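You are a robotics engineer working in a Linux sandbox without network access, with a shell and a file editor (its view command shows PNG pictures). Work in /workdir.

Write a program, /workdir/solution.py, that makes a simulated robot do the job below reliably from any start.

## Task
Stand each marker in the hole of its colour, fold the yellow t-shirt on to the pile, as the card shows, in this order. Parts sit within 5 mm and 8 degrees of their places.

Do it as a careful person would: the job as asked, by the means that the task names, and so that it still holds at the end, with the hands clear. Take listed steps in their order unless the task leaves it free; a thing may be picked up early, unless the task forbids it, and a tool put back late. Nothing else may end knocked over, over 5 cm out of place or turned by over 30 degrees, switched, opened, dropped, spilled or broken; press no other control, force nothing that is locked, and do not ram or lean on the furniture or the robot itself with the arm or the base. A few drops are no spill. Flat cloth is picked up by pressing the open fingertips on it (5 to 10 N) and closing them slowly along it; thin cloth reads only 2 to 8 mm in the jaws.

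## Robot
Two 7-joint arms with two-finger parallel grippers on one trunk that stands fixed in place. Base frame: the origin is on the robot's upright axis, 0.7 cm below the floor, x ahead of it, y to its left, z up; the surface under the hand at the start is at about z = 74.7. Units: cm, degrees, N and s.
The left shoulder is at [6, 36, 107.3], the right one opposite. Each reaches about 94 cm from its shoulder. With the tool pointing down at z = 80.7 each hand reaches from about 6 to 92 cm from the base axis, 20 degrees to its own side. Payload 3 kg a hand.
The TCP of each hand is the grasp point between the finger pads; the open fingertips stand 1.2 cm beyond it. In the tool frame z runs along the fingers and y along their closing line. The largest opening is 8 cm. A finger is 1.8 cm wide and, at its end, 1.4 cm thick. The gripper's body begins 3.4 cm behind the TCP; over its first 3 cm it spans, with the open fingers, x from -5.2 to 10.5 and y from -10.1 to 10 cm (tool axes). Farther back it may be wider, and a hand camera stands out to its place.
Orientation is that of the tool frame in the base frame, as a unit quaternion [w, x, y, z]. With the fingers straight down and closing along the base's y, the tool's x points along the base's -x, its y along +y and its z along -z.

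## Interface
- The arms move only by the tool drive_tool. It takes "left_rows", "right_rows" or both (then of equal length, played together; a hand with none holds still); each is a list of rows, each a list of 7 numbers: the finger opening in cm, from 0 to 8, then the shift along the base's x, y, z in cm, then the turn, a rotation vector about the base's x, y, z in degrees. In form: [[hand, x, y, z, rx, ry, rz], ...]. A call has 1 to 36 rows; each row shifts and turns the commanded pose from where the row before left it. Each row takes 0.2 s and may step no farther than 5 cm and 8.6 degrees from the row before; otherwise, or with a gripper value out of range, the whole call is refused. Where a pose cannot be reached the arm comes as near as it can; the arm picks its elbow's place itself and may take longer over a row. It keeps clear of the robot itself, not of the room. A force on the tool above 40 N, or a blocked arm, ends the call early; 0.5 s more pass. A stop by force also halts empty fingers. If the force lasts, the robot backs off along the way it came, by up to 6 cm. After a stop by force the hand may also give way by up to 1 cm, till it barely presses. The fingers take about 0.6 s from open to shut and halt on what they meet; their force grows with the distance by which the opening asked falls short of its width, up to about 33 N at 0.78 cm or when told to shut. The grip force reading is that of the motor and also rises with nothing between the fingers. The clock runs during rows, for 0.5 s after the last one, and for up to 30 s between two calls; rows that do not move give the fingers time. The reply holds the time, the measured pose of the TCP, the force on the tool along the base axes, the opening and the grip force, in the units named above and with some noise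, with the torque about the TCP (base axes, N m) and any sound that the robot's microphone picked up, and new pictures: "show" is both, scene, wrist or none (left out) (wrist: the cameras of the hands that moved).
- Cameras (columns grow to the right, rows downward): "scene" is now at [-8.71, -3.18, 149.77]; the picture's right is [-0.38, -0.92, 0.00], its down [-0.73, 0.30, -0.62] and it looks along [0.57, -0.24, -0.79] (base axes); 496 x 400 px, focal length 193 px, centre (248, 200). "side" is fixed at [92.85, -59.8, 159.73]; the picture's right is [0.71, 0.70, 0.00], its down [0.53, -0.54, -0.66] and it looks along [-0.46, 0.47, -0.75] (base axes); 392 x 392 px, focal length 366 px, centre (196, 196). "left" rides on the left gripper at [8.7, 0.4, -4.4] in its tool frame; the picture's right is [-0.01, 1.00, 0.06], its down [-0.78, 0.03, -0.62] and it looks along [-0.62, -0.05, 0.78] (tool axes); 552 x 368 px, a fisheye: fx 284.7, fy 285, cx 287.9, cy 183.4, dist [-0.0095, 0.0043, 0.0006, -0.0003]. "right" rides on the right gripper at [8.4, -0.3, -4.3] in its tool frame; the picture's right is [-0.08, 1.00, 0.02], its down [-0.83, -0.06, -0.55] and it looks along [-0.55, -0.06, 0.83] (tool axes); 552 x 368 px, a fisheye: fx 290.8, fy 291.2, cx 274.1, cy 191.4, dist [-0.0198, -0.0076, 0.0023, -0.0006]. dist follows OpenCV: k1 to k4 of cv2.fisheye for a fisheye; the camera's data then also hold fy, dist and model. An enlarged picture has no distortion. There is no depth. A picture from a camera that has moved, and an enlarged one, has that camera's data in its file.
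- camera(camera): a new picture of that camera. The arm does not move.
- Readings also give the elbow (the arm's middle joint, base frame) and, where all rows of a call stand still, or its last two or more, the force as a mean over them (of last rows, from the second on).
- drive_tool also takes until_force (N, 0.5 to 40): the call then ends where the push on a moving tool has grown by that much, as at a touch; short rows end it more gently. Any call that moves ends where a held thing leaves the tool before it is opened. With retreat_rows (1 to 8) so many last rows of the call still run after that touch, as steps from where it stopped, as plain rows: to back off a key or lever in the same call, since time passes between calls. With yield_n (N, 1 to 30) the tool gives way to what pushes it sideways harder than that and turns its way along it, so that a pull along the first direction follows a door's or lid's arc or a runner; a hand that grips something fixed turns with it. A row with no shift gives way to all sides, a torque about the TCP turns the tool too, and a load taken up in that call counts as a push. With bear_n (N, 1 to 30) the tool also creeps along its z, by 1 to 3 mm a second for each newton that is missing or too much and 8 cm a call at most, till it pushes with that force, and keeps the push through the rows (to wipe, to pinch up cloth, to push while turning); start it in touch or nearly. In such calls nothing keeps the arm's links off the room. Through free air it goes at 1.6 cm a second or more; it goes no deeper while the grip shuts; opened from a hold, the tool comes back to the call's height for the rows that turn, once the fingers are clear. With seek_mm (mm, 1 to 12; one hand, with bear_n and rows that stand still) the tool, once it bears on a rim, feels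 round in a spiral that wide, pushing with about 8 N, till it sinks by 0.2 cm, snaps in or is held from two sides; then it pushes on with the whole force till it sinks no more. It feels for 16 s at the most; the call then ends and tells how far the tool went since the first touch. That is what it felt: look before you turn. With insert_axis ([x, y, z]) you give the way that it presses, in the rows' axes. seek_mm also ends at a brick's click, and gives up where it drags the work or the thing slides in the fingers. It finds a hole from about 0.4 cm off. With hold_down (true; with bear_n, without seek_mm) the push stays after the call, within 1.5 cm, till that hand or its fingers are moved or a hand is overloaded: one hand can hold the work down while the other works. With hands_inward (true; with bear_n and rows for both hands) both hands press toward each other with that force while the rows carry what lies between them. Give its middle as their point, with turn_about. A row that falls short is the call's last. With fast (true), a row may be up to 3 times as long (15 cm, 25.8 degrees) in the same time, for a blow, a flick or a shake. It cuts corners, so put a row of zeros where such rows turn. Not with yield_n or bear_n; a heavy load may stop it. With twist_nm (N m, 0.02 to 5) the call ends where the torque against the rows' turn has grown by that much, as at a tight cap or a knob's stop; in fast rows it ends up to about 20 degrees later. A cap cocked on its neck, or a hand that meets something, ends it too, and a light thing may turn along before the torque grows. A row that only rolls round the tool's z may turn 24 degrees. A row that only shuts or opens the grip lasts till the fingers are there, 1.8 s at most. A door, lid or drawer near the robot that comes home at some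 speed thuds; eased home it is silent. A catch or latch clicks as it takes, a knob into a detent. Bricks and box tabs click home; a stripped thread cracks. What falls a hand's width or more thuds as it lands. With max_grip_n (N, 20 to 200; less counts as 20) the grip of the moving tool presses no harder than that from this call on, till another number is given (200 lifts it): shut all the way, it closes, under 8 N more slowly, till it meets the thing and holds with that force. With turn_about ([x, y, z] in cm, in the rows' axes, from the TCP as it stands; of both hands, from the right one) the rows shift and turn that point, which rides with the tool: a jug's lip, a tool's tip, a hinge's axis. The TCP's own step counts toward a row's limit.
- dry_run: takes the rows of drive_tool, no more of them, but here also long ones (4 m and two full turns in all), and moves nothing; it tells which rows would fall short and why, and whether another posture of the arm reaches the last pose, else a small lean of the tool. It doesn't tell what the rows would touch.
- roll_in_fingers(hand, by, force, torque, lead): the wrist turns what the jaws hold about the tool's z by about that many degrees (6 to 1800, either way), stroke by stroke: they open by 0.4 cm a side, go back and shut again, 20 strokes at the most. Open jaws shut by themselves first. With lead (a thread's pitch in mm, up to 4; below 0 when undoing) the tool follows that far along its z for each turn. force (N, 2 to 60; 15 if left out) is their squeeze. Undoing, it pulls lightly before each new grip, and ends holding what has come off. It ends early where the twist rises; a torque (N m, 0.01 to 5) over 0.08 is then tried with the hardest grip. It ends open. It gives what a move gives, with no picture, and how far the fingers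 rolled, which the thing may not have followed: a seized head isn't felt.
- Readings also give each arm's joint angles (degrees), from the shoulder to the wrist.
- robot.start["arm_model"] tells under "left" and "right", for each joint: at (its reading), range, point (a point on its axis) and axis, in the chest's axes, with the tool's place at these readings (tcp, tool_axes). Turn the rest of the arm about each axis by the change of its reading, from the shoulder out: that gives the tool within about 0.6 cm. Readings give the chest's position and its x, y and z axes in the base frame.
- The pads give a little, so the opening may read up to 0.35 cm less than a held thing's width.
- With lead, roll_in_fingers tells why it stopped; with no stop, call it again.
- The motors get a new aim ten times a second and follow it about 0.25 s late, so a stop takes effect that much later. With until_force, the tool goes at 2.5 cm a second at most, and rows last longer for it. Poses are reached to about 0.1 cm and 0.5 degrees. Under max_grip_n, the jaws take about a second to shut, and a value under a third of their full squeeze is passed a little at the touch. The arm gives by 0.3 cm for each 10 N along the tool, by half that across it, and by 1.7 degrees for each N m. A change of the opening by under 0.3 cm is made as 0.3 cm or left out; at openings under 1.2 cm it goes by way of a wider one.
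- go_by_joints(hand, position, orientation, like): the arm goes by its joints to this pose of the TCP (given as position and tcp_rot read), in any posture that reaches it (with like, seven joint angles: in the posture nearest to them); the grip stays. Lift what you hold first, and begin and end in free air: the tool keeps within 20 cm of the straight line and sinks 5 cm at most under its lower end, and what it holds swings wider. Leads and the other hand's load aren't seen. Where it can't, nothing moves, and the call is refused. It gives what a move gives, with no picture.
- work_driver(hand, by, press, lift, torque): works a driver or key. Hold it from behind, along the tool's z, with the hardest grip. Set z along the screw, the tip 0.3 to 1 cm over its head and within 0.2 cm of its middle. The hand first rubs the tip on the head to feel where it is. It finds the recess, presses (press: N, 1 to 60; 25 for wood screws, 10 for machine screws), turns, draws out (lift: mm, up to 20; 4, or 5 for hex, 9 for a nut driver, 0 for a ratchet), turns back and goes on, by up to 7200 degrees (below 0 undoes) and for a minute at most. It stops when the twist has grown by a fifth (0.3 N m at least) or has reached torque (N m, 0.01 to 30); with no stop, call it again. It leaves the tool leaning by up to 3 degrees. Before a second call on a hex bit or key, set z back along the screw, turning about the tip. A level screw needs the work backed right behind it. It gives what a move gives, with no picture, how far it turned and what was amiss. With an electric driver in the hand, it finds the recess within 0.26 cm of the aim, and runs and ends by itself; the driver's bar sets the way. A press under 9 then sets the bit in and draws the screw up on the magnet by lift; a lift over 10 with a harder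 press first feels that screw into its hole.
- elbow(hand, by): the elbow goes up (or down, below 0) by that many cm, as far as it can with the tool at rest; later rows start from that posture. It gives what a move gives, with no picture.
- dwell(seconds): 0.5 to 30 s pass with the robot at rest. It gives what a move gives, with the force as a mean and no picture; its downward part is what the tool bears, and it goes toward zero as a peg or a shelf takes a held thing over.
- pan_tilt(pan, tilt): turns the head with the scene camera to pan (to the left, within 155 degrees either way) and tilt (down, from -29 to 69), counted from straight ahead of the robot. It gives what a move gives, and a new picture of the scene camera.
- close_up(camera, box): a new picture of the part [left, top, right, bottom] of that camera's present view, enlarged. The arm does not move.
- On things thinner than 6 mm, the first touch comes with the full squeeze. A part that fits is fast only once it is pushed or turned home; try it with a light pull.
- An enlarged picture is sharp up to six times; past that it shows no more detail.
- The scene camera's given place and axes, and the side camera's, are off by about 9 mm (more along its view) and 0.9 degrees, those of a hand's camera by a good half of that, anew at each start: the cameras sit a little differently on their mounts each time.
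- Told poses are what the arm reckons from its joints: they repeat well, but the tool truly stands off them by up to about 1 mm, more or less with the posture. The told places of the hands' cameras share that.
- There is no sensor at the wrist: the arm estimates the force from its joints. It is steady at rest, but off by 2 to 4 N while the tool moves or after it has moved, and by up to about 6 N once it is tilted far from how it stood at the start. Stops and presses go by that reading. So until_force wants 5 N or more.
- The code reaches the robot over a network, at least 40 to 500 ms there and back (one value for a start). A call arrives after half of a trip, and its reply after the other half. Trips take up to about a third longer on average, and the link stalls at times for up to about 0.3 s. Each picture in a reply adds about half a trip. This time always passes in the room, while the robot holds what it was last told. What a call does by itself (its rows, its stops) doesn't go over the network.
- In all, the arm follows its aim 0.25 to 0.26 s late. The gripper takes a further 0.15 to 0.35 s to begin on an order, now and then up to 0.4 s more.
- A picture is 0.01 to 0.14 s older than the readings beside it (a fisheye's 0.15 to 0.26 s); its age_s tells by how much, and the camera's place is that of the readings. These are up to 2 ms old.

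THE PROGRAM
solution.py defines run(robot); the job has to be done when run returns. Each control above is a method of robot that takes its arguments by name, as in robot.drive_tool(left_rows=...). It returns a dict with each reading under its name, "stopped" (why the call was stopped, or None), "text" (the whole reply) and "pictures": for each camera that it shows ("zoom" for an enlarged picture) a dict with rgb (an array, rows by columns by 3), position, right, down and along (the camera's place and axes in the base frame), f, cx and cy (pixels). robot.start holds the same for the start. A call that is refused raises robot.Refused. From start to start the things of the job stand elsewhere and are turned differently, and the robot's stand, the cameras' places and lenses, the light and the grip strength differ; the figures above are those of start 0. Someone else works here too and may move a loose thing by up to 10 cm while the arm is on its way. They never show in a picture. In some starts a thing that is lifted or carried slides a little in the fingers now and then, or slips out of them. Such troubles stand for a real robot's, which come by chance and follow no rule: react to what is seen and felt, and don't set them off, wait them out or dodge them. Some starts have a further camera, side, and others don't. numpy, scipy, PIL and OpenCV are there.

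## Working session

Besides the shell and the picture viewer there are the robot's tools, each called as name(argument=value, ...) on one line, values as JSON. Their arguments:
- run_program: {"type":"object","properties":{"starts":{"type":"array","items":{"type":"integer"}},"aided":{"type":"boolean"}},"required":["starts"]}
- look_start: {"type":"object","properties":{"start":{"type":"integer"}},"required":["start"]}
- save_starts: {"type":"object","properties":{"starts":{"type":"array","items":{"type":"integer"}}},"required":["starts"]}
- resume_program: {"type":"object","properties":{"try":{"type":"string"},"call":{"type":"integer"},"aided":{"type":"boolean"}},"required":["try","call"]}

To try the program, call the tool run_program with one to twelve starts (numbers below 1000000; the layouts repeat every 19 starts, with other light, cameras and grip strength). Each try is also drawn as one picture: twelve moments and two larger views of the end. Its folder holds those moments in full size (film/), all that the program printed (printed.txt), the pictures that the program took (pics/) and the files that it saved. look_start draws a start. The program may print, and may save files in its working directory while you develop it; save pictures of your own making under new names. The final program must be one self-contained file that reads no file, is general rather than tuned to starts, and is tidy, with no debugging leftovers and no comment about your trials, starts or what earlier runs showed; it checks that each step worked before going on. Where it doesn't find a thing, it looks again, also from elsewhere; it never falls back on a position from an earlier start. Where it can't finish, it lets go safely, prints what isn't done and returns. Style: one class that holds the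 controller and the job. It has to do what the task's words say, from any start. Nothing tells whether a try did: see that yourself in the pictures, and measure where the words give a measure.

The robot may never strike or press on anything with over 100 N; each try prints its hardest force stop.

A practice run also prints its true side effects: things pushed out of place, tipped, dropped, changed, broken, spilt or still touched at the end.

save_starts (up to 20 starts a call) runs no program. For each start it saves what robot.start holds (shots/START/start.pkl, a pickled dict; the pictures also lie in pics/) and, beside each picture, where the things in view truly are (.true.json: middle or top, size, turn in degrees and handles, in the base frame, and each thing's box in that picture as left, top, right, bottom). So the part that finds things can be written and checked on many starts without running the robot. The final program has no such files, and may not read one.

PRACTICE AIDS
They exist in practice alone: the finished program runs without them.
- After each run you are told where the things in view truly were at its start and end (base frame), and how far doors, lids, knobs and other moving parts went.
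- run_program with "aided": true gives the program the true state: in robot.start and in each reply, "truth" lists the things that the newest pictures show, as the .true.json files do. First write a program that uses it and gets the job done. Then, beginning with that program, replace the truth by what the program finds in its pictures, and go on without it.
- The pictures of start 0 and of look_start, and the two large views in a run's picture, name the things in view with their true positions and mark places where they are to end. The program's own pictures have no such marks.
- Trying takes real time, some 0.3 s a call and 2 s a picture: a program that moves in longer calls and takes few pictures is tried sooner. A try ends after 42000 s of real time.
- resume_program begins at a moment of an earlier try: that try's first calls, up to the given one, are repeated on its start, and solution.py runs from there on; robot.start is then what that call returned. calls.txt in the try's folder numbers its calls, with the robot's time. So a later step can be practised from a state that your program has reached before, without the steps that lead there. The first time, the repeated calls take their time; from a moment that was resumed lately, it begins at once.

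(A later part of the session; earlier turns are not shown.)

View /workdir/tmp/a.png

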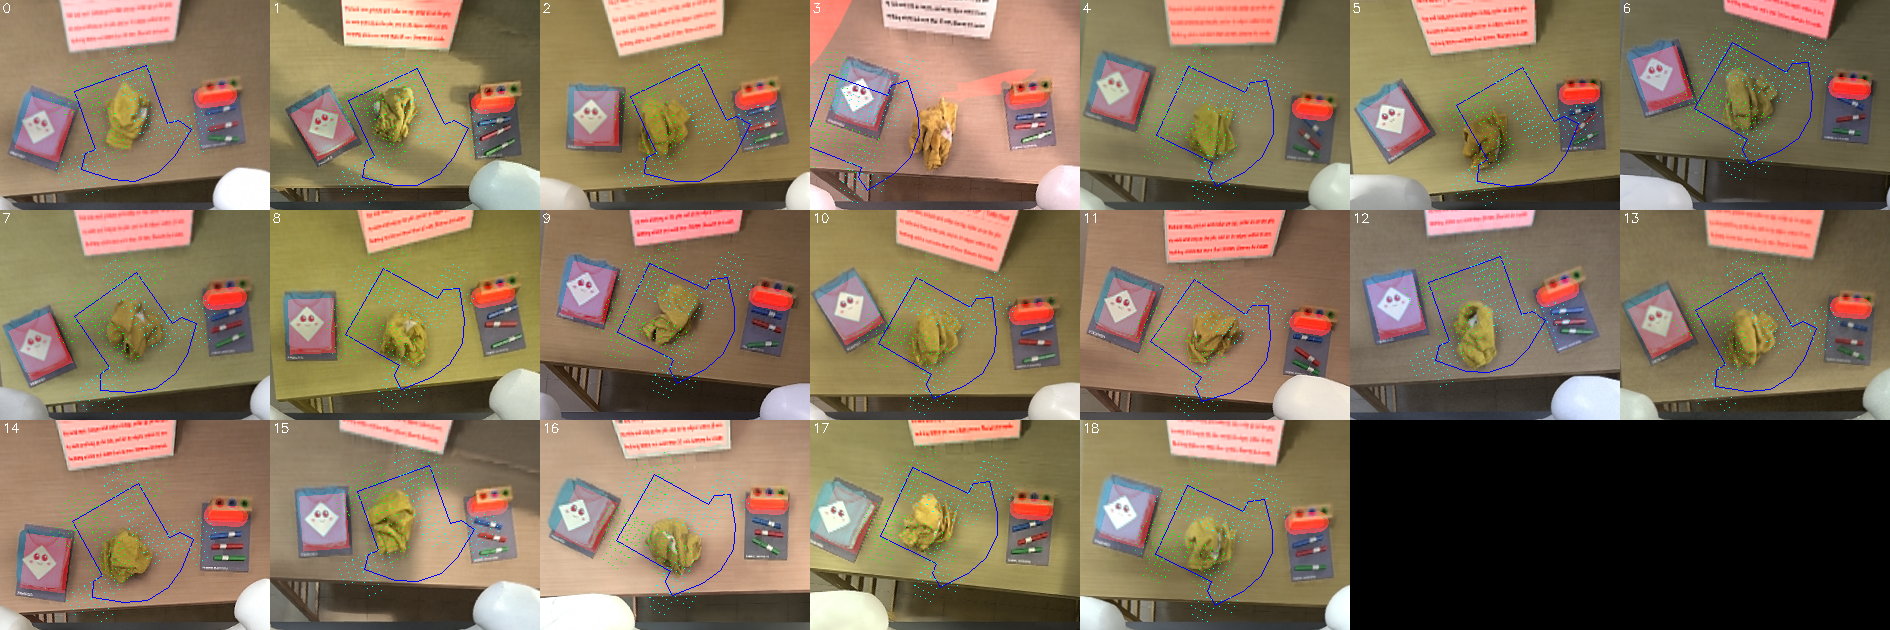

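```bash
cd /workdir; wc -l src/*.py dev/*.py; cat src/p0.py src/p1.py
```

```text
    124 src/dbg.py
    268 src/p0.py
    220 src/p1.py
    276 src/p2.py
    274 src/p3.py
    416 src/p4.py
    169 src/p5.py
      1 dev/b38.py
      1 dev/b44.py
      1 dev/b47.py
    144 dev/base.py
      4 dev/cloth.py
    135 dev/e1.py
     30 dev/e2.py
     10 dev/e3.py
     91 dev/e4.py
     23 dev/e5.py
     16 dev/e6.py
      8 dev/ed.py
     21 dev/fake.py
      4 dev/full.py
     25 dev/kin.py
   1623 dev/lib.py
      4 dev/mark.py
     34 dev/rehearse.py
     16 dev/t1.py
      5 dev/t10.py
      4 dev/t11.py
     21 dev/t12.py
     12 dev/t13.py
     13 dev/t14.py
     17 dev/t15.py
      9 dev/t16.py
     21 dev/t2.py
      9 dev/t3.py
      6 dev/t4.py
     11 dev/t5.py
     42 dev/t6.py
     16 dev/t7.py
      7 dev/t8.py
     10 dev/t9.py
     57 dev/util.py
     41 dev/x1.py
   4239 total
"""Stands three markers in their stand, then folds a t-shirt on to a pile.

Lengths are in cm and angles in degrees, in the robot's base frame. A hand's
pose is the vector (x, y, z, yaw, tilt, roll, finger opening); with all three
angles zero the fingers point down and close along y.
"""
from functools import partial
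from types import SimpleNamespace

import cv2
import numpy as np
from scipy import ndimage, optimize
from scipy.spatial.transform import Rotation

HANDS = ("left", "right")
SIDE = {"left": 1, "right": -1}
COLOURS = ("red", "green", "blue")
UP = np.array([0.0, 0.0, 1.0])
TIP = 1.2                                # from the TCP to the fingertips
HAND_CAMERA = np.array([8.5, 0.0, -4.3])  # in the tool frame
PILE_HEIGHT = 4.6                        # with its board
MARKER_TILT = 30                         # lean of the hand that takes a marker


# ---------------------------------------------------------------- geometry

def unit(v):
    v = np.asarray(v, float)
    return v / (np.linalg.norm(v, axis=-1, keepdims=True) + 1e-12)


def norm(v):
    return np.linalg.norm(v, axis=-1)


def heading(angle):
    return np.array([np.cos(np.radians(angle)), np.sin(np.radians(angle))])


def bearing(v):
    return float(np.degrees(np.arctan2(v[1], v[0])))


def axes(angle):
    """Rows: the direction of that angle and the direction to its left."""
    return np.array([heading(angle), heading(angle + 90)])


def near(angle, wanted, period=360):
    """The equivalent of an angle that lies nearest to the wanted one."""
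    return wanted + (angle - wanted + period / 2) % period - period / 2


def excess(value, limit):
    return np.maximum(value - limit, 0)


def at(xy, z):
    xy = np.asarray(xy, float)[..., :2]
    return np.concatenate([xy, np.full(xy.shape[:-1] + (1,), z)], -1)


def pose(point, yaw=0.0, tilt=0.0, roll=0.0, grip=0.0):
    return np.array([*point, yaw, tilt, roll, grip], float)


def tool_axes(angles):
    turn = Rotation.from_euler("ZYX", angles, degrees=True)
    return turn.as_matrix() * [-1, 1, -1]


def box_points(along, across, step=1.0):
    a = np.linspace(*along, int(np.ptp(along) / step) + 2)
    b = np.linspace(*across, int(np.ptp(across) / step) + 2)
    return np.stack(np.meshgrid(a, b), -1).reshape(-1, 2)


# ----------------------------------------------------------------- cameras

def camera_axes(cam):
    return np.array([cam["right"], cam["down"], cam["along"]], float)


def fisheye_factor(cam, angle):
    return 1 + sum(k * angle ** (2 * i + 2) for i, k in enumerate(cam["dist"]))


def project(cam, points):
    local = (np.asarray(points, float) - cam["position"]) @ camera_axes(cam).T
    x, y, z = np.moveaxis(local, -1, 0)
    if cam.get("model") == "fisheye":
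        radius = np.hypot(x, y) + 1e-9
        angle = np.arctan2(radius, z)
        scale = angle * fisheye_factor(cam, angle) / radius
    else:
        scale = 1 / np.maximum(z, 1e-3)
    return np.stack([cam["cx"] - 0.5 + cam["f"] * x * scale,
                     cam["cy"] - 0.5 + cam.get("fy", cam["f"]) * y * scale], -1)


def rays(cam, pixels):
    pixels = np.asarray(pixels, float)
    x = (pixels[..., 0] + 0.5 - cam["cx"]) / cam["f"]
    y = (pixels[..., 1] + 0.5 - cam["cy"]) / cam.get("fy", cam["f"])
    z = np.ones_like(x)
    if cam.get("model") == "fisheye":
        angle = radius = np.hypot(x, y) + 1e-9
        for _ in range(6):
            angle = radius / fisheye_factor(cam, angle)
        x, y, z = x * np.sin(angle) / radius, y * np.sin(angle) / radius, np.cos(angle)
    return unit(np.stack([x, y, z], -1) @ camera_axes(cam))


def to_height(cam, points, z):
    """Slides points along their lines of sight to the height z."""
    sight = np.asarray(points, float) - cam["position"]
    return cam["position"] + sight * ((z - cam["position"][2]) / sight[..., 2])[..., None]


def remounted(cam, error):
    """A camera corrected by a turn (rad) and a shift in its own axes."""
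    old = camera_axes(cam)
    new = Rotation.from_rotvec(error[:3]).as_matrix().T @ old
    return dict(cam, position=np.asarray(cam["position"], float) + error[3:] @ old,
                right=new[0], down=new[1], along=new[2])


def triangulate(cams, pixels, seen):
    """Points nearest to their rays, and the angles by which the rays miss."""
    origin = np.array([c["position"] for c in cams])[:, None]
    sight = np.array([rays(c, p) for c, p in zip(cams, pixels)])
    across = (np.eye(3) - sight[..., None] * sight[..., None, :]) * seen[..., None, None]
    points = np.linalg.solve(across.sum(0), (across @ origin[..., None]).sum(0))[..., 0]
    miss = (across @ unit(points - origin)[..., None])[..., 0]
    return points, miss


# ---------------------------------------------------------------- pictures

def plane(centre, up, left, half, res):
    """A grid of points on a plane, laid out like a picture."""
    a = np.arange(half[0], -half[0], -res)[:, None, None]
    b = np.arange(half[1], -half[1], -res)[None, :, None]
    return np.asarray(centre, float) + a * np.asarray(up) + b * np.asarray(left)


def level_plane(centre, z, half, res, angle=0.0):
    return plane(at(centre, z), *at(axes(angle), 0), half, res)


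def grid_points(grid, pixels):
    steps = np.array([grid[0, 1] - grid[0, 0], grid[1, 0] - grid[0, 0]])
    return grid[0, 0] + np.asarray(pixels, float) @ steps


def grid_pixels(grid, points):
    steps = np.array([grid[0, 1] - grid[0, 0], grid[1, 0] - grid[0, 0]])[:, :2]
    return (np.asarray(points)[..., :2] - grid[0, 0, :2]) @ np.linalg.inv(steps)


def grid_values(grid, image, points):
    columns, rows = np.moveaxis(grid_pixels(grid, points), -1, 0)
    return ndimage.map_coordinates(np.asarray(image, float), [rows, columns], order=1, mode="nearest")


def sample(cam, grid):
    """The picture as it would look painted on the points of a grid."""
    pixels = project(cam, grid).astype(np.float32)
    return cv2.remap(np.ascontiguousarray(cam["rgb"], np.uint8), pixels, None, cv2.INTER_LINEAR)


def log_colours(image, blur=1.0):
    smooth = cv2.GaussianBlur(image.astype(np.float32), (0, 0), blur)
    return np.moveaxis(np.log(smooth + 4), -1, 0)


def yellowness(image):
    r, g, b = log_colours(image)
    return (r + g) / 2 - b, r - g


def colour_mask(image, colour):
    """Where a marker's colour is at least half as strong as at its strongest."""
    r, g, b = log_colours(image, 0.7)
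    score, plain, least = {
        "red": (np.minimum(r - g, r - b) - 0.3 * np.maximum(g - b, 0), 0.15, 0.38),
        "green": (np.minimum(g - r, g - b), -0.08, 0.07),
        "blue": (np.minimum(b - r, 1.5 * (b - g)), 0.05, 0.2)}[colour]
    strongest = cv2.erode(score, np.ones((5, 5), np.uint8)).max()
    return (score > max(least, plain + 0.45 * (strongest - plain))) & (image.max(-1) > 18)


def pile_mask(r, g, b, share):
    """Where a picture is at least half as blue as it is at that percentile."""
    blue = np.minimum(b - r, 2 * (g - r))
    return blue > max(0.08, np.percentile(blue, share) / 2)


def blobs(mask, least=1):
    """The connected parts of a mask, the largest first."""
    labels, _ = ndimage.label(mask)
    sizes = np.bincount(labels.ravel())[1:]
    return [labels == i + 1 for i in np.argsort(-sizes)[:12] if sizes[i] >= least]


def morph(mask, operation, radius):
    disc = cv2.getStructuringElement(cv2.MORPH_ELLIPSE, (2 * radius + 1,) * 2)
    return cv2.morphologyEx(mask.astype(np.uint8), operation, disc) > 0


def hull_of(mask):
    hull = cv2.convexHull(np.argwhere(mask)[:, ::-1].astype(np.int32))
    return cv2.fillConvexPoly(np.zeros(mask.shape, np.uint8), hull, 1) > 0


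def signed_distance(mask, res):
    """The distance to a mask's edge, positive inside it."""
    inside = cv2.distanceTransform(mask.astype(np.uint8), cv2.DIST_L2, 5)
    outside = cv2.distanceTransform((~mask).astype(np.uint8), cv2.DIST_L2, 5)
    return np.clip(np.where(mask, inside - 0.5, 0.5 - outside) * res, -200, 200)


def track_features(cams, grid, patch=11, reach=34):
    """Pixels at which several pictures show the same spots near a plane."""
    views = []
    for cam in cams:
        grey = log_colours(sample(cam, grid), 1.2).mean(0)
        views.append(grey - cv2.GaussianBlur(grey, (0, 0), 10))
    edge = patch + reach
    inner = np.zeros(views[0].shape, np.uint8)
    inner[edge:-edge, edge:-edge] = 1
    spots = cv2.goodFeaturesToTrack(views[0], 90, 0.004, 11, mask=inner, blockSize=7)
    spots = np.zeros((0, 2), int) if spots is None else spots[:, 0].astype(int)
    found = np.tile(spots.astype(float), (len(cams), 1, 1))
    seen = np.zeros(found.shape[:2])
    seen[0] = 1
    for n, (x, y) in enumerate(spots):
        template = views[0][y - patch:y + patch + 1, x - patch:x + patch + 1]
        for k in range(1, len(cams)):
            window = views[k][y - edge:y + edge + 1, x - edge:x + edge + 1]
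            score = cv2.matchTemplate(window, template, cv2.TM_CCOEFF_NORMED)
            _, best, _, (u, v) = cv2.minMaxLoc(score[1:-1, 1:-1])
            lines = np.array([score[v + 1, u:u + 3], score[v:v + 3, u + 1]])
            fine = lines @ [0.5, 0, -0.5] / np.minimum(lines @ [1, -2, 1], -1e-6)
            found[k, n] += np.array([u, v]) + 1 - reach + np.clip(fine, -1, 1)
            seen[k, n] = best > 0.86
    keep = seen.sum(0) >= 3
    pixels = np.array([project(c, grid_points(grid, f)) for c, f in zip(cams, found)])
    return pixels[:, keep], seen[:, keep]


def bar_of(grid, mask):
    """A marker among the blobs of its colour: its foot and its cap end.

    The white band splits it into a long part (the cap) and a short one.
    """
    cell = norm(grid[0, 1] - grid[0, 0]) ** 2
    parts = [grid[b] for b in blobs(morph(mask, cv2.MORPH_CLOSE, 2), 1.0 / cell)]
    for i, cap in enumerate(parts):
        for foot in parts[i + 1:]:
            both = np.concatenate([cap, foot])
            middle = both.mean(0)
            _, spread, directions = np.linalg.svd(both - middle, full_matrices=False)
            axis = directions[0] * np.sign(directions[0] @ (cap.mean(0) - middle))
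            low, high = np.percentile((both - middle) @ axis, [0.3, 99.7])
            if 8 < high - low < 15.5 and spread[1] / np.sqrt(len(both)) < 0.75:
                return np.array([middle + low * axis, middle + high * axis])
    return None


# ------------------------------------------------------------------- reach

def shoulder(hand):
    return np.array([6.0, 36.0 * SIDE[hand], 107.3])


def stretch_of(hand, points, fingers=-UP):
    """How far the wrist is from the shoulder when the fingers point that way."""
    arm = np.asarray(points) - 21.0 * fingers - shoulder(hand)
    along = arm @ fingers
    return np.hypot(along, np.sqrt(np.maximum(norm(arm) ** 2 - along ** 2, 0)) - 8.8)


def reaching(hand, goal):
    """The goal, leaning out or in no more than the arm needs to reach it."""
    hinge = unit(np.cross(goal[:3] - shoulder(hand), UP))
    leans = np.arange(-44, 58, 2)
    turns = (Rotation.from_rotvec(np.outer(leans, hinge), degrees=True)
             * Rotation.from_euler("ZYX", goal[3:6], degrees=True))
    stretch = np.array([stretch_of(hand, goal[:3], fingers) for fingers in turns.apply(-UP)])
    cost = np.abs(leans) + 40 * (excess(stretch, 69) + excess(28, stretch))
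    yaw, tilt, roll = turns[int(cost.argmin())].as_euler("ZYX", degrees=True)
    return pose(goal[:3], near(yaw, goal[3]), tilt, roll, goal[6])


def easy_yaw(hand, points):
    """The yaw at which the wrist is in the middle of its range."""
    x, y = np.moveaxis(points[..., :2] - shoulder(hand)[:2], -1, 0)
    return np.degrees(np.arctan2(y, x)) - 45 * SIDE[hand]


def crowding(hand, own, other):
    """By how much the other hand stands too close beside this hand's forearm."""
    out = unit(own - shoulder(hand)[:2])
    behind = ((own - other) * out).sum(-1)
    beside = SIDE[hand] * ((own - other) * out[..., ::-1] * [-1, 1]).sum(-1)
    return (behind > 0) * excess(8 + 0.25 * behind, beside)


def lean_apart(width):
    """The tilt that keeps two hands clear of each other when their fingers are that far apart."""
    return -1.4 * excess(23, width)


def abreast(middle, facing, width):
    """Where two hands are that stand side by side."""
    return {h: middle[:2] + SIDE[h] * width / 2 * heading(facing + 90) for h in HANDS}


# Points on the underside of a hand, in the tool frame: fingers, body, cable and camera.
HAND_SHAPE = np.vstack([
    at(box_points((-0.9, 0.9), (-1.5, 1.5), 4), TIP), at(box_points((-3.3, 3.3), (-10.1, 10.1), 3), -3.4),
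    at(box_points((-5.2, -5), (-7, 7), 3), -4), at(box_points((5, 10.5), (-2.5, 2.5), 3), -3.4)])


# ------------------------------------------------------- the shirt's shape

# Half of the flat shirt, as (toward the collar, to the left) from its middle.
HEM, ARMPIT, CUFF_LOW, CUFF_TOP, SHOULDER, NECK = HALF_SHIRT = np.array([
    [-21.2, 15.2], [3.7, 15.4], [3.9, 19.7], [9.2, 23.4], [17.2, 13.2], [21.0, 5.0]])
SHIRT = np.vstack([HALF_SHIRT, HALF_SHIRT[::-1] * [1, -1]])
COLLAR_EDGE = [0, 2.5, 4.9, 9], [0.2, -0.1, -1.1, 1.4]   # out from the neck, and toward the hem


def placed(lay, points):
    """Where points of the flat shirt lie.

    A lay is (x, y, angle, scale, way, limit): what is farther than limit from
    the shirt's middle in the direction way is folded back.
    """
    way = heading(lay[4])
    points = points - 2 * np.maximum(points @ way - lay[5], 0)[..., None] * way
    return lay[:2] + lay[3] * points @ axes(lay[2])


def flaps(lay):
    """The outlines of the parts on either side of a lay's fold."""
    beyond = SHIRT @ heading(lay[4]) - lay[5]
    parts = [], []
    for i in range(len(SHIRT)):
        if (beyond[i - 1] > 0) != (beyond[i] > 0):
            cut = SHIRT[i] + (SHIRT[i - 1] - SHIRT[i]) * beyond[i] / (beyond[i] - beyond[i - 1])
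            for part in parts:
                part.append(cut)
        parts[int(beyond[i] > 0)].append(SHIRT[i])
    return [placed(lay, np.array(part)) for part in parts if part]


def painted(outlines, centre, res):
    image = np.zeros((int(72 / res),) * 2, np.uint8)
    for outline in outlines:
        corners = np.round((outline - centre + 36) / res * 16).astype(np.int32)
        cv2.fillPoly(image, [corners], 1, shift=4)
    return image


def centroid(image, res):
    return np.argwhere(image).mean(0)[::-1] * res - 36


def outline_of(grid, mask):
    contours, _ = cv2.findContours(mask.astype(np.uint8), cv2.RETR_EXTERNAL, cv2.CHAIN_APPROX_NONE)
    return grid_points(grid, max(contours, key=cv2.contourArea)[:, 0])[:, :2]


def fit_lay(outline, folded):
    """The lay that best fills an outline, and the share by which they agree."""
    centre = centroid(painted([outline], outline.mean(0), 0.5), 0.5) + outline.mean(0)
    folds = [(way, limit) for way in range(0, 360, 6) for limit in np.arange(0, 19, 1.5)]
    lays = [np.array([0, 0, 0, 1, *fold], float) for fold in (folds if folded else [(0, 99)])]
    for lay in lays:
        lay[:2] = -centroid(painted(flaps(lay), 0, 1.0), 1.0)
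    angles = np.arange(-180, 180, 5)
    shapes = np.array([painted(flaps(lay), 0, 1.0).ravel() for lay in lays], np.float32)
    views = np.array([painted([(outline - centre) @ axes(a).T], 0, 1.0).ravel() for a in angles], np.float32)
    common = shapes @ views.T
    share = common / (shapes.sum(1)[:, None] + views.sum(1) - common)
    seen = painted([outline], centre, 0.25)

    def misfit(lay):
        shape = painted(flaps(lay), centre, 0.25)
        return cv2.countNonZero(shape ^ seen) / cv2.countNonZero(shape | seen) + 3 * (lay[3] - 1) ** 2

    fits = []
    for _ in range(4 if folded else 2):
        i, k = np.unravel_index(share.argmax(), share.shape)
        share[:, np.abs(near(angles - angles[k], 0)) < 20] = 0
        lay = np.array([*(centre + lays[i][:2] @ axes(angles[k])), angles[k], *lays[i][3:]])
        for size in (1.0, 0.5):
            simplex = lay + size * np.vstack([np.zeros(6), np.diag([1, 1, 3, 0.03, 4, 1])])
            lay = optimize.minimize(misfit, lay, method="Nelder-Mead",
                                    options={"initial_simplex": simplex, "maxfev": 160}).x
        fits.append((lay, 1 - misfit(lay)))
    return max(fits, key=lambda fit: fit[1])


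def corner_of(outline, lay, corner, side):
    """Where a corner of the shirt really is, given where the lay expects it."""
    i = int(norm(SHIRT - corner * [1, side]).argmin())
    outward = unit(unit(SHIRT[i] - SHIRT[i - 1]) + unit(SHIRT[i] - SHIRT[(i + 1) % len(SHIRT)]))
    expected, beyond = placed(lay, np.array([SHIRT[i], SHIRT[i] + 0.1 * outward]))
    score = outline @ unit(beyond - expected) - 2 * np.maximum(norm(outline - expected) - 4.5, 0)
    return outline[score > score.max() - 0.25].mean(0)


def seated(grid, mask, point, closing, opening, margin=0.1):
    """The spot nearest to point at which both fingertips stand on the cloth."""
    depth = signed_distance(mask, norm(grid[0, 1] - grid[0, 0]))
    spots = point + box_points((-8, 8), (-8, 8), 0.2)
    tips = box_points((-1, 1), (-1, 1), 2) * [opening / 2 + 0.7, 0.9] @ axes(closing)
    lack = margin - grid_values(grid, depth, spots[:, None] + tips).min(1)
    return spots[(norm(spots - point) + 20 * lack.clip(0)).argmin()]


def edge_point(outline, point, outward, inset):
    """The spot that far inside the outline's edge, on the line from point in the direction outward."""
    along, across = ((outline - point) @ axes(outward).T).T
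    off = np.abs(across) + excess(np.abs(along), 9)
    return point + (along[off < off.min() + 0.6].max() - inset) * heading(outward)


def corners_in_sight(outline, lay, corner):
    """A corner and its twin, if both lie on the outline and well apart."""
    found = [corner_of(outline, lay, corner, side) for side in (1, -1)]
    expected = placed(lay, corner * np.array([[1, 1], [1, -1]]))
    close = all(norm(outline - e).min() < 3 and norm(f - e) < 6.5 for f, e in zip(found, expected))
    return found if close and norm(found[0] - found[1]) > 1.55 * corner[1] else None


def box_around(outline, facing, part=(0.16, 0.84)):
    """The rectangle, turned by about facing, whose sides follow that part of an outline's length."""
    def sides(angle):
        along, across = (outline @ axes(angle).T).T
        share = (along - along.min()) / np.ptp(along)
        inner = (part[0] < share) & (share < part[1])
        return along, across[inner & (across > across.mean())], across[inner & (across < across.mean())]

    angle = min(facing + np.arange(-25, 25, 0.5), key=lambda a: sum(side.var() for side in sides(a)[1:]))
    along, left, right = sides(angle)
    middle = np.array([along.min() + along.max(), np.median(left) + np.median(right)]) / 2
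    return SimpleNamespace(middle=middle @ axes(angle), angle=angle, length=np.ptp(along),
                           width=np.median(left) - np.median(right))


def followed(body, outline, side):
    """The box of the body, moved to where its edge on that side now lies."""
    along, across = ((outline - body.middle) @ axes(body.angle).T).T
    edge = (along > 2) & (along < 17) & (side * across > 6)
    slope, offset = np.polyfit(along[edge] - 9.5, across[edge], 1)
    slope = np.clip(slope, -0.1, 0.1) / 2
    shift = offset - 9.5 * slope - side * body.width / 2
    return SimpleNamespace(middle=body.middle + shift * heading(body.angle + 90), angle=body.angle + np.degrees(slope),
                           length=body.length, width=body.width)


def collar_offset(outline, body):
    """How far the collar lies to the left of the body's middle line."""
    along, across = ((outline - body.middle) @ axes(body.angle).T).T

    def misfit(middle):
        part = (along < 8 - body.length / 2) & (np.abs(across - middle) < 9)
        rest = along[part] - np.interp(np.abs(across[part] - middle), *COLLAR_EDGE)
        return np.std(rest - np.polyval(np.polyfit(across[part], rest, 1), across[part]))

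    return min(np.arange(-5, 5.05, 0.1), key=misfit)


def turned_in(seen, body):
    """By how much the spread shirt falls short of its full shape, the sleeves aside."""
    half = np.array([[1.2, 4.5], [5.5, 11.5], [14, 14], [24, 13.7], [32, 13.7], [38.5, 12.5], [39.5, 0]])
    points = body.middle + (np.vstack([half, half * [1, -1]]) - [body.length / 2, 0]) @ axes(body.angle)
    return -grid_values(seen.grid, signed_distance(seen.mask, 0.2), points).min()


def end_corners(outline, facing):
    """The corners of an outline's far end, by the hand on whose side they lie."""
    scores = {h: outline @ ([1, SIDE[h]] @ axes(facing)) for h in HANDS}
    return {h: outline[score > score.max() - 0.3].mean(0) for h, score in scores.items()}
```

```bash
cd /workdir; cat src/p2.py
```

```text
class Job:
    """The controller and the job."""

    def __init__(self, robot):
        self.robot = robot
        self.now = dict(robot.start)
        self.aim = {h: pose(np.zeros(3), grip=self.gap(h)) for h in HANDS}
        for hand in HANDS:
            self.aim[hand] = self.measured(hand)
        self.mount = {name: np.zeros(6) for name in HANDS + ("scene",)}
        self.head = None
        self.table = 74.2
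        self.tones = self.dropped_at = None
        self.misses = 0
        self.chance = np.random.default_rng(0)

    # -------------------------------------------------------------- moving

    def gap(self, hand):
        return float(np.clip(self.now[hand + "_finger_gap"], 0, 8))

    def measured(self, hand):
        w, x, y, z = self.now[hand + "_tcp_rot"]
        turn = Rotation.from_quat([x, y, z, w]).as_matrix() * [-1, 1, -1]
        yaw, tilt, roll = Rotation.from_matrix(turn).as_euler("ZYX", degrees=True)
        aim = self.aim[hand]
        return pose(self.now[hand + "_position"], near(yaw, aim[3]), tilt, roll, aim[6])

    def changed(self, hand, shift=(0, 0, 0), **parts):
        """The hand's present aim, shifted and with some of its parts replaced."""
        new = self.aim[hand].copy()
        new[:3] += shift
        for name, value in parts.items():
            new[("x", "y", "z", "yaw", "tilt", "roll", "grip").index(name)] = value
        return new

    def move(self, ways, step=4.8, rest=0, skips=4, **options):
        """Drives one hand or both through lists of poses, in step with each other.

        step is the longest shift in a row: one number, or one for each pose.
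        Rows that are out of reach on the way are skipped, a few times at most.
        Returns whether the hands came to the last poses.
        """
        ways = {h: np.atleast_2d(w) for h, w in ways.items()}
        track = {h: [self.aim[h]] for h in ways}
        legs = len(next(iter(ways.values())))
        for i, longest in enumerate(np.broadcast_to(step, legs)):
            change = {h: ways[h][i] - track[h][-1] for h in ways}
            count = max(max(norm(c[:3]) / longest, abs(c[6]) / longest / 1.5,
                            np.hypot(abs(c[3]) + abs(c[5]), c[4]) / 8) for c in change.values())
            for hand in ways:
                rows = max(1, int(np.ceil(count - 1e-6)))
                track[hand] += list(np.linspace(track[hand][-1], ways[hand][i], rows + 1)[1:])
        track = {h: np.array(t + t[-1:] * rest) for h, t in track.items()}
        rows = {}
        for hand in ways:
            part = track[hand][:37]
            turns = Rotation.from_euler("ZYX", part[:, 3:6], degrees=True)
            rows[hand + "_rows"] = np.column_stack([
                np.clip(part[1:, 6], 0, 8), np.diff(part[:, :3], axis=0),
                (turns[1:] * turns[:-1].inv()).as_rotvec(degrees=True)]).tolist()
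        self.now.update(self.robot.drive_tool(**rows, **options))
        self.aim.update({h: t[:37][-1].copy() for h, t in track.items()})
        stopped, pressing = bool(self.now["stopped"]), "bear_n" in options
        arrived = all(self.is_at(h, self.aim[h]) for h in ways)
        if stopped or pressing or not arrived:
            self.aim.update({h: self.measured(h) for h in ways})
        onward = 37
        if not (arrived or pressing):
            onward = 3 + int(sum(norm((t[:37] - self.measured(h))[:, :6]) for h, t in track.items()).argmin())
            skips -= 1
        if not stopped and skips >= 0 and len(next(iter(track.values()))) > onward:
            return self.move({h: t[onward:] for h, t in track.items()}, np.max(step), 0, skips, **options)
        return not stopped and (arrived or pressing)

    def is_at(self, hand, goal):
        off = self.measured(hand) - goal
        return norm(off[:3]) < 1.0 and np.abs(off[3:6]).max() < 5

    def trim(self, goals, within=0.12):
        """Removes what is left between the measured poses and the goals."""
        for _ in range(3):
            off = {h: g - self.measured(h) for h, g in goals.items()}
            if all(norm(o[:3]) < within and np.abs(o[3:6]).max() < 1.2 for o in off.values()):
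                break
            if any(norm(o[:3]) > 4 for o in off.values()):
                return False
            for hand in goals:
                self.aim[hand] = self.measured(hand)
            if not self.move(goals, step=2, rest=1):
                return False
        return all(norm((g - self.measured(h))[:3]) < 3 * within for h, g in goals.items())

    def travel(self, goals, clear=17.0, **options):
        """Goes to the goals by way of a height at which nothing stands."""
        ways = {}
        for hand, goal in goals.items():
            up, over = self.aim[hand].copy(), np.array(goal)
            up[2], over[2] = (max(z, self.table + clear) for z in (up[2], over[2]))
            ways[hand] = [up, over, goal + pose(min(3.2, over[2] - goal[2]) * UP), goal]
        return self.move(ways, step=(4.8, 4.8, 3.5, 0.8), **options)

    def parked(self, hand):
        return pose([30, 48 * SIDE[hand], 120], grip=8)

    def park(self, *hands):
        """Takes hands out of the head camera's sight."""
        goals = {h: self.parked(h) for h in hands or HANDS}
        goals = {h: g for h, g in goals.items() if norm(g - self.aim[h]) > 1}
        if goals:
            self.travel(goals, skips=0)
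        for hand, goal in goals.items():
            twist = np.abs(self.now[hand + "_joint angles"])[[0, 2, 4]].max()
            if self.aim[hand][2] < self.table + 16:
                self.move({hand: reaching(hand, self.changed(hand, z=self.table + 20))})
            if (twist > 45 or not self.is_at(hand, goal)) and not self.unwind(hand, goal):
                self.travel({hand: goal})

    def unwind(self, hand, goal):
        """Goes to a pose in free air by the joints, into a posture with the elbow up."""
        x, y, z, w = Rotation.from_matrix(tool_axes(goal[3:6])).as_quat()
        wrist = goal[:3] - 20 * tool_axes(goal[3:6])[:, 2]
        swing = -SIDE[hand] * bearing(wrist[:2] - [6, 36 * SIDE[hand]])
        spin = swing + SIDE[hand] * goal[3]
        bend = goal[4] * np.sin(np.radians(spin))
        easy = [swing, 10, 0, 115, float(bend), 70, float(np.clip(spin - 0.4 * bend, -200, 110))]
        try:
            self.now.update(self.robot.go_by_joints(
                hand=hand, position=goal[:3].tolist(), orientation=[w, x, y, z], like=easy))
        except self.robot.Refused:
            return False
        self.aim[hand][:6] = goal[:6]
        self.aim[hand] = self.measured(hand)
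        return self.is_at(hand, goal)

    # ------------------------------------------------------------- looking

    def hand_picture(self, hand):
        return remounted(self.robot.camera(camera=hand)["pictures"][hand], self.mount[hand])

    def head_picture(self, points):
        """An enlarged picture of the head camera that holds all these points."""
        size = np.array(self.head["rgb"].shape[1::-1], float)
        pixels = project(remounted(self.head, self.mount["scene"]), np.reshape(points, (-1, 3)))
        low, high = pixels.min(0), pixels.max(0)
        half = size / 2 * np.clip(((high - low) / size).max(), 1 / 7, 1)
        middle = np.clip((low + high) / 2, half, size - half)
        box = np.round([*(middle - half), *(middle + half)]).astype(int).tolist()
        cam = self.robot.close_up(camera="scene", box=box)["pictures"]["zoom"]
        return remounted(cam, self.mount["scene"])

    def head_picture_of(self, centre, half):
        return self.head_picture(centre + half * at(np.vstack([np.eye(2), -np.eye(2)]), 0))

    def viewpoint(self, target, distance, yaw, tilt):
        """The pose from which a hand's camera sees the target clear of the fingers."""
        sight = np.array([-np.sin(np.radians(27)), 0, np.cos(np.radians(27))])
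        point = target - tool_axes([yaw, tilt, 0]) @ (HAND_CAMERA + distance * sight)
        return pose(point, yaw, tilt, grip=8)

    def find_boards(self):
        """Rough places of the pile and of the markers' board."""
        for pan, tilt in ((0, 48), (-20, 52), (20, 52), (0, 38)):
            self.head = self.robot.pan_tilt(pan=pan, tilt=tilt)["pictures"]["scene"]
            grid = level_plane((55, 0), self.table + 2, (30, 85), 0.4)
            r, g, b = log_colours(sample(self.head, grid), 0.5)
            blue = blobs(pile_mask(r, g, b, 98.5), 500)
            if not blue:
                continue
            pile = grid[ndimage.binary_fill_holes(blue[0])].mean(0)
            score = (norm(grid - pile) > 40).astype(float)
            for tint, share, size, power in ((np.minimum(g - r, g - b), 99.9, 70, 0.3),
                                             (np.minimum(b - r, 2 * (b - g)), 99.9, 70, 0.3), (b - g, 96, 45, 1.0)):
                tint = tint - ndimage.median_filter(tint[::4, ::4], 31).repeat(4, 0).repeat(4, 1)[:len(r), :r.shape[1]]
                mask = tint > np.percentile(tint[norm(grid - pile) > 25], share)
                score *= ndimage.uniform_filter(mask.astype(float), size).clip(0) ** power
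            if score.max() > 0.005:
                score = ndimage.gaussian_filter(score, 5)
                return pile[:2], grid.reshape(-1, 3)[score.argmax(), :2] + [3, 0]
        raise RuntimeError("the pile and the markers' board are not to be seen")

    def survey(self):
        """Looks at both boards from several sides, to learn how the cameras sit."""
        self.park()
        self.pile_spot, self.board_spot = self.find_boards()
        spots = {"left": at(self.pile_spot, self.table + 4), "right": at(self.board_spot, self.table + 1)}
        from_head = {h: self.head_picture_of(spots[h], 21) for h in HANDS}
        views = {h: [] for h in HANDS}
        for yaw, tilt in ((0, 32), (-65, 10), (0, -8), (80, -5), (130, 25)):
            goals = {h: self.viewpoint(spots[h], 34, -SIDE[h] * yaw, tilt) for h in HANDS}
            self.move(goals, rest=3)
            for hand in HANDS:
                views[hand].append((hand, self.hand_picture(hand)))
        groups = [(views[h] + [("scene", from_head[h])], spots[h]) for h in HANDS]
        self.calibrate(groups)
        self.views = {h: [remounted(c, self.mount[h]) for _, c in views[h]] for h in HANDS}
        self.park()
        self.map_table()
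        self.feel_table()

    def calibrate(self, groups):
        """Finds the mounting errors with which all pictures agree."""
        names = list(self.mount)
        spread = np.tile([0.01, 0.01, 0.01, 0.5, 0.5, 0.5], 3)
        tracks = [list(track_features([c for _, c in views], level_plane(spot, spot[2], (22, 20), 0.1)))
                  for views, spot in groups]
        if min(seen.shape[1] for _, seen in tracks) < 6:
            raise RuntimeError("the cameras do not show the same things")

        def solve(errors):
            mount = dict(zip(names, (errors * spread).reshape(3, 6)))
            return [triangulate([remounted(c, mount[n]) for n, c in views], *track)
                    for (views, _), track in zip(groups, tracks)]

        def misfit(errors, weights):
            return np.concatenate([(miss * w[:, None]).ravel() / 0.003 for (_, miss), w in zip(solve(errors), weights)] + [errors])

        errors = np.zeros(18)
        for limit in (0.03, 0.015, 0.008, 0.005, 0.004, 0.004):
            weights = [np.exp(-(norm(miss).max(0) / limit) ** 2) for _, miss in solve(errors)]
            errors = optimize.least_squares(misfit, errors, args=(weights,), max_nfev=4).x
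        self.mount = dict(zip(names, (errors * spread).reshape(3, 6)))
        points = solve(errors)[1][0][weights[1] >= min(0.3, np.median(weights[1]))]
        self.table = float(np.percentile(points[:, 2], 12)) - 0.5

    def map_table(self):
        """Maps the bare top of the table, and the room that the shirt has on it."""
        middle = (self.pile_spot + self.board_spot) / 2
        grid = level_plane((55, middle[1] - 15), self.table, (42, 68), 0.4)
        cam = self.head_picture(at([[30, middle[1] + 48], [30, middle[1] - 72], [90, middle[1]],
                                    [16, middle[1]]], self.table))
        image = sample(cam, grid)
        g = log_colours(image)[1]
        yellow, red = yellowness(image)
        between = (np.abs(grid[..., 0] - 57) < 18) & (np.abs(grid[..., 1] - middle[1]) < 24)
        yellow, red = yellow - np.median(yellow[between]), red - np.median(red[between])

        best = (-np.inf, None, None)
        starts = at(np.column_stack([np.arange(16, 42, 0.3), np.zeros(87)]), 0)[:, None, :2]
        for angle in np.arange(-14, 14.1, 0.5):
            ahead, along = axes(angle)
            lines = starts + np.arange(-24, 28)[:, None] * along
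            drop = grid_values(grid, g, lines + 0.8 * ahead) - grid_values(grid, g, lines - 0.8 * ahead)
            drop = np.percentile(drop, 25, axis=1)
            drop *= np.median(grid_values(grid, g, lines + 2 * ahead), axis=1) > np.median(g[between]) - 0.6
            if drop.max() > best[0]:
                best = (drop.max(), angle, starts[drop.argmax(), 0])
        _, self.table_angle, self.table_edge = best
        on_top = (grid[..., :2] - self.table_edge) @ heading(self.table_angle) > 0

        bare = (yellow > -0.17) & (yellow < 0.16) & (np.abs(red) < 0.1)
        self.bare = morph(morph(bare, cv2.MORPH_CLOSE, 1), cv2.MORPH_OPEN, 3) & on_top
        things = morph(yellow < -0.17, cv2.MORPH_OPEN, 2) & on_top
        self.board, self.tall = np.zeros_like(on_top), np.zeros_like(on_top)
        for thing in blobs(things, 700):
            centre = grid[thing].mean(0)[:2]
            if norm(centre - self.board_spot) < 12:
                self.board |= hull_of(thing)
            elif norm(centre - self.pile_spot) > 15 and centre[0] > 62:
                self.tall |= ndimage.binary_fill_holes(thing)
        self.map_grid, self.on_top = grid, on_top

    def feel_table(self):
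        """Finds the table's height with the fingertips."""
        grid = self.map_grid
        cost = norm(grid[..., :2] - (self.board_spot + [0, -22])) + 100 * (signed_distance(self.bare, 0.4) < 11)
        spot = grid.reshape(-1, 3)[cost.argmin()]
        self.travel({"right": pose(at(spot, self.table + TIP + 1.5), grip=3)}, rest=2)
        self.move({"right": self.changed("right", -4.5 * UP)}, step=0.15, until_force=6)
        if not self.now["stopped"]:
            raise RuntimeError("the table is not where the cameras show it")
        self.move({"right": self.aim["right"]}, rest=6, bear_n=6)
        self.table = self.measured("right")[2] - TIP
        self.park("right")
```

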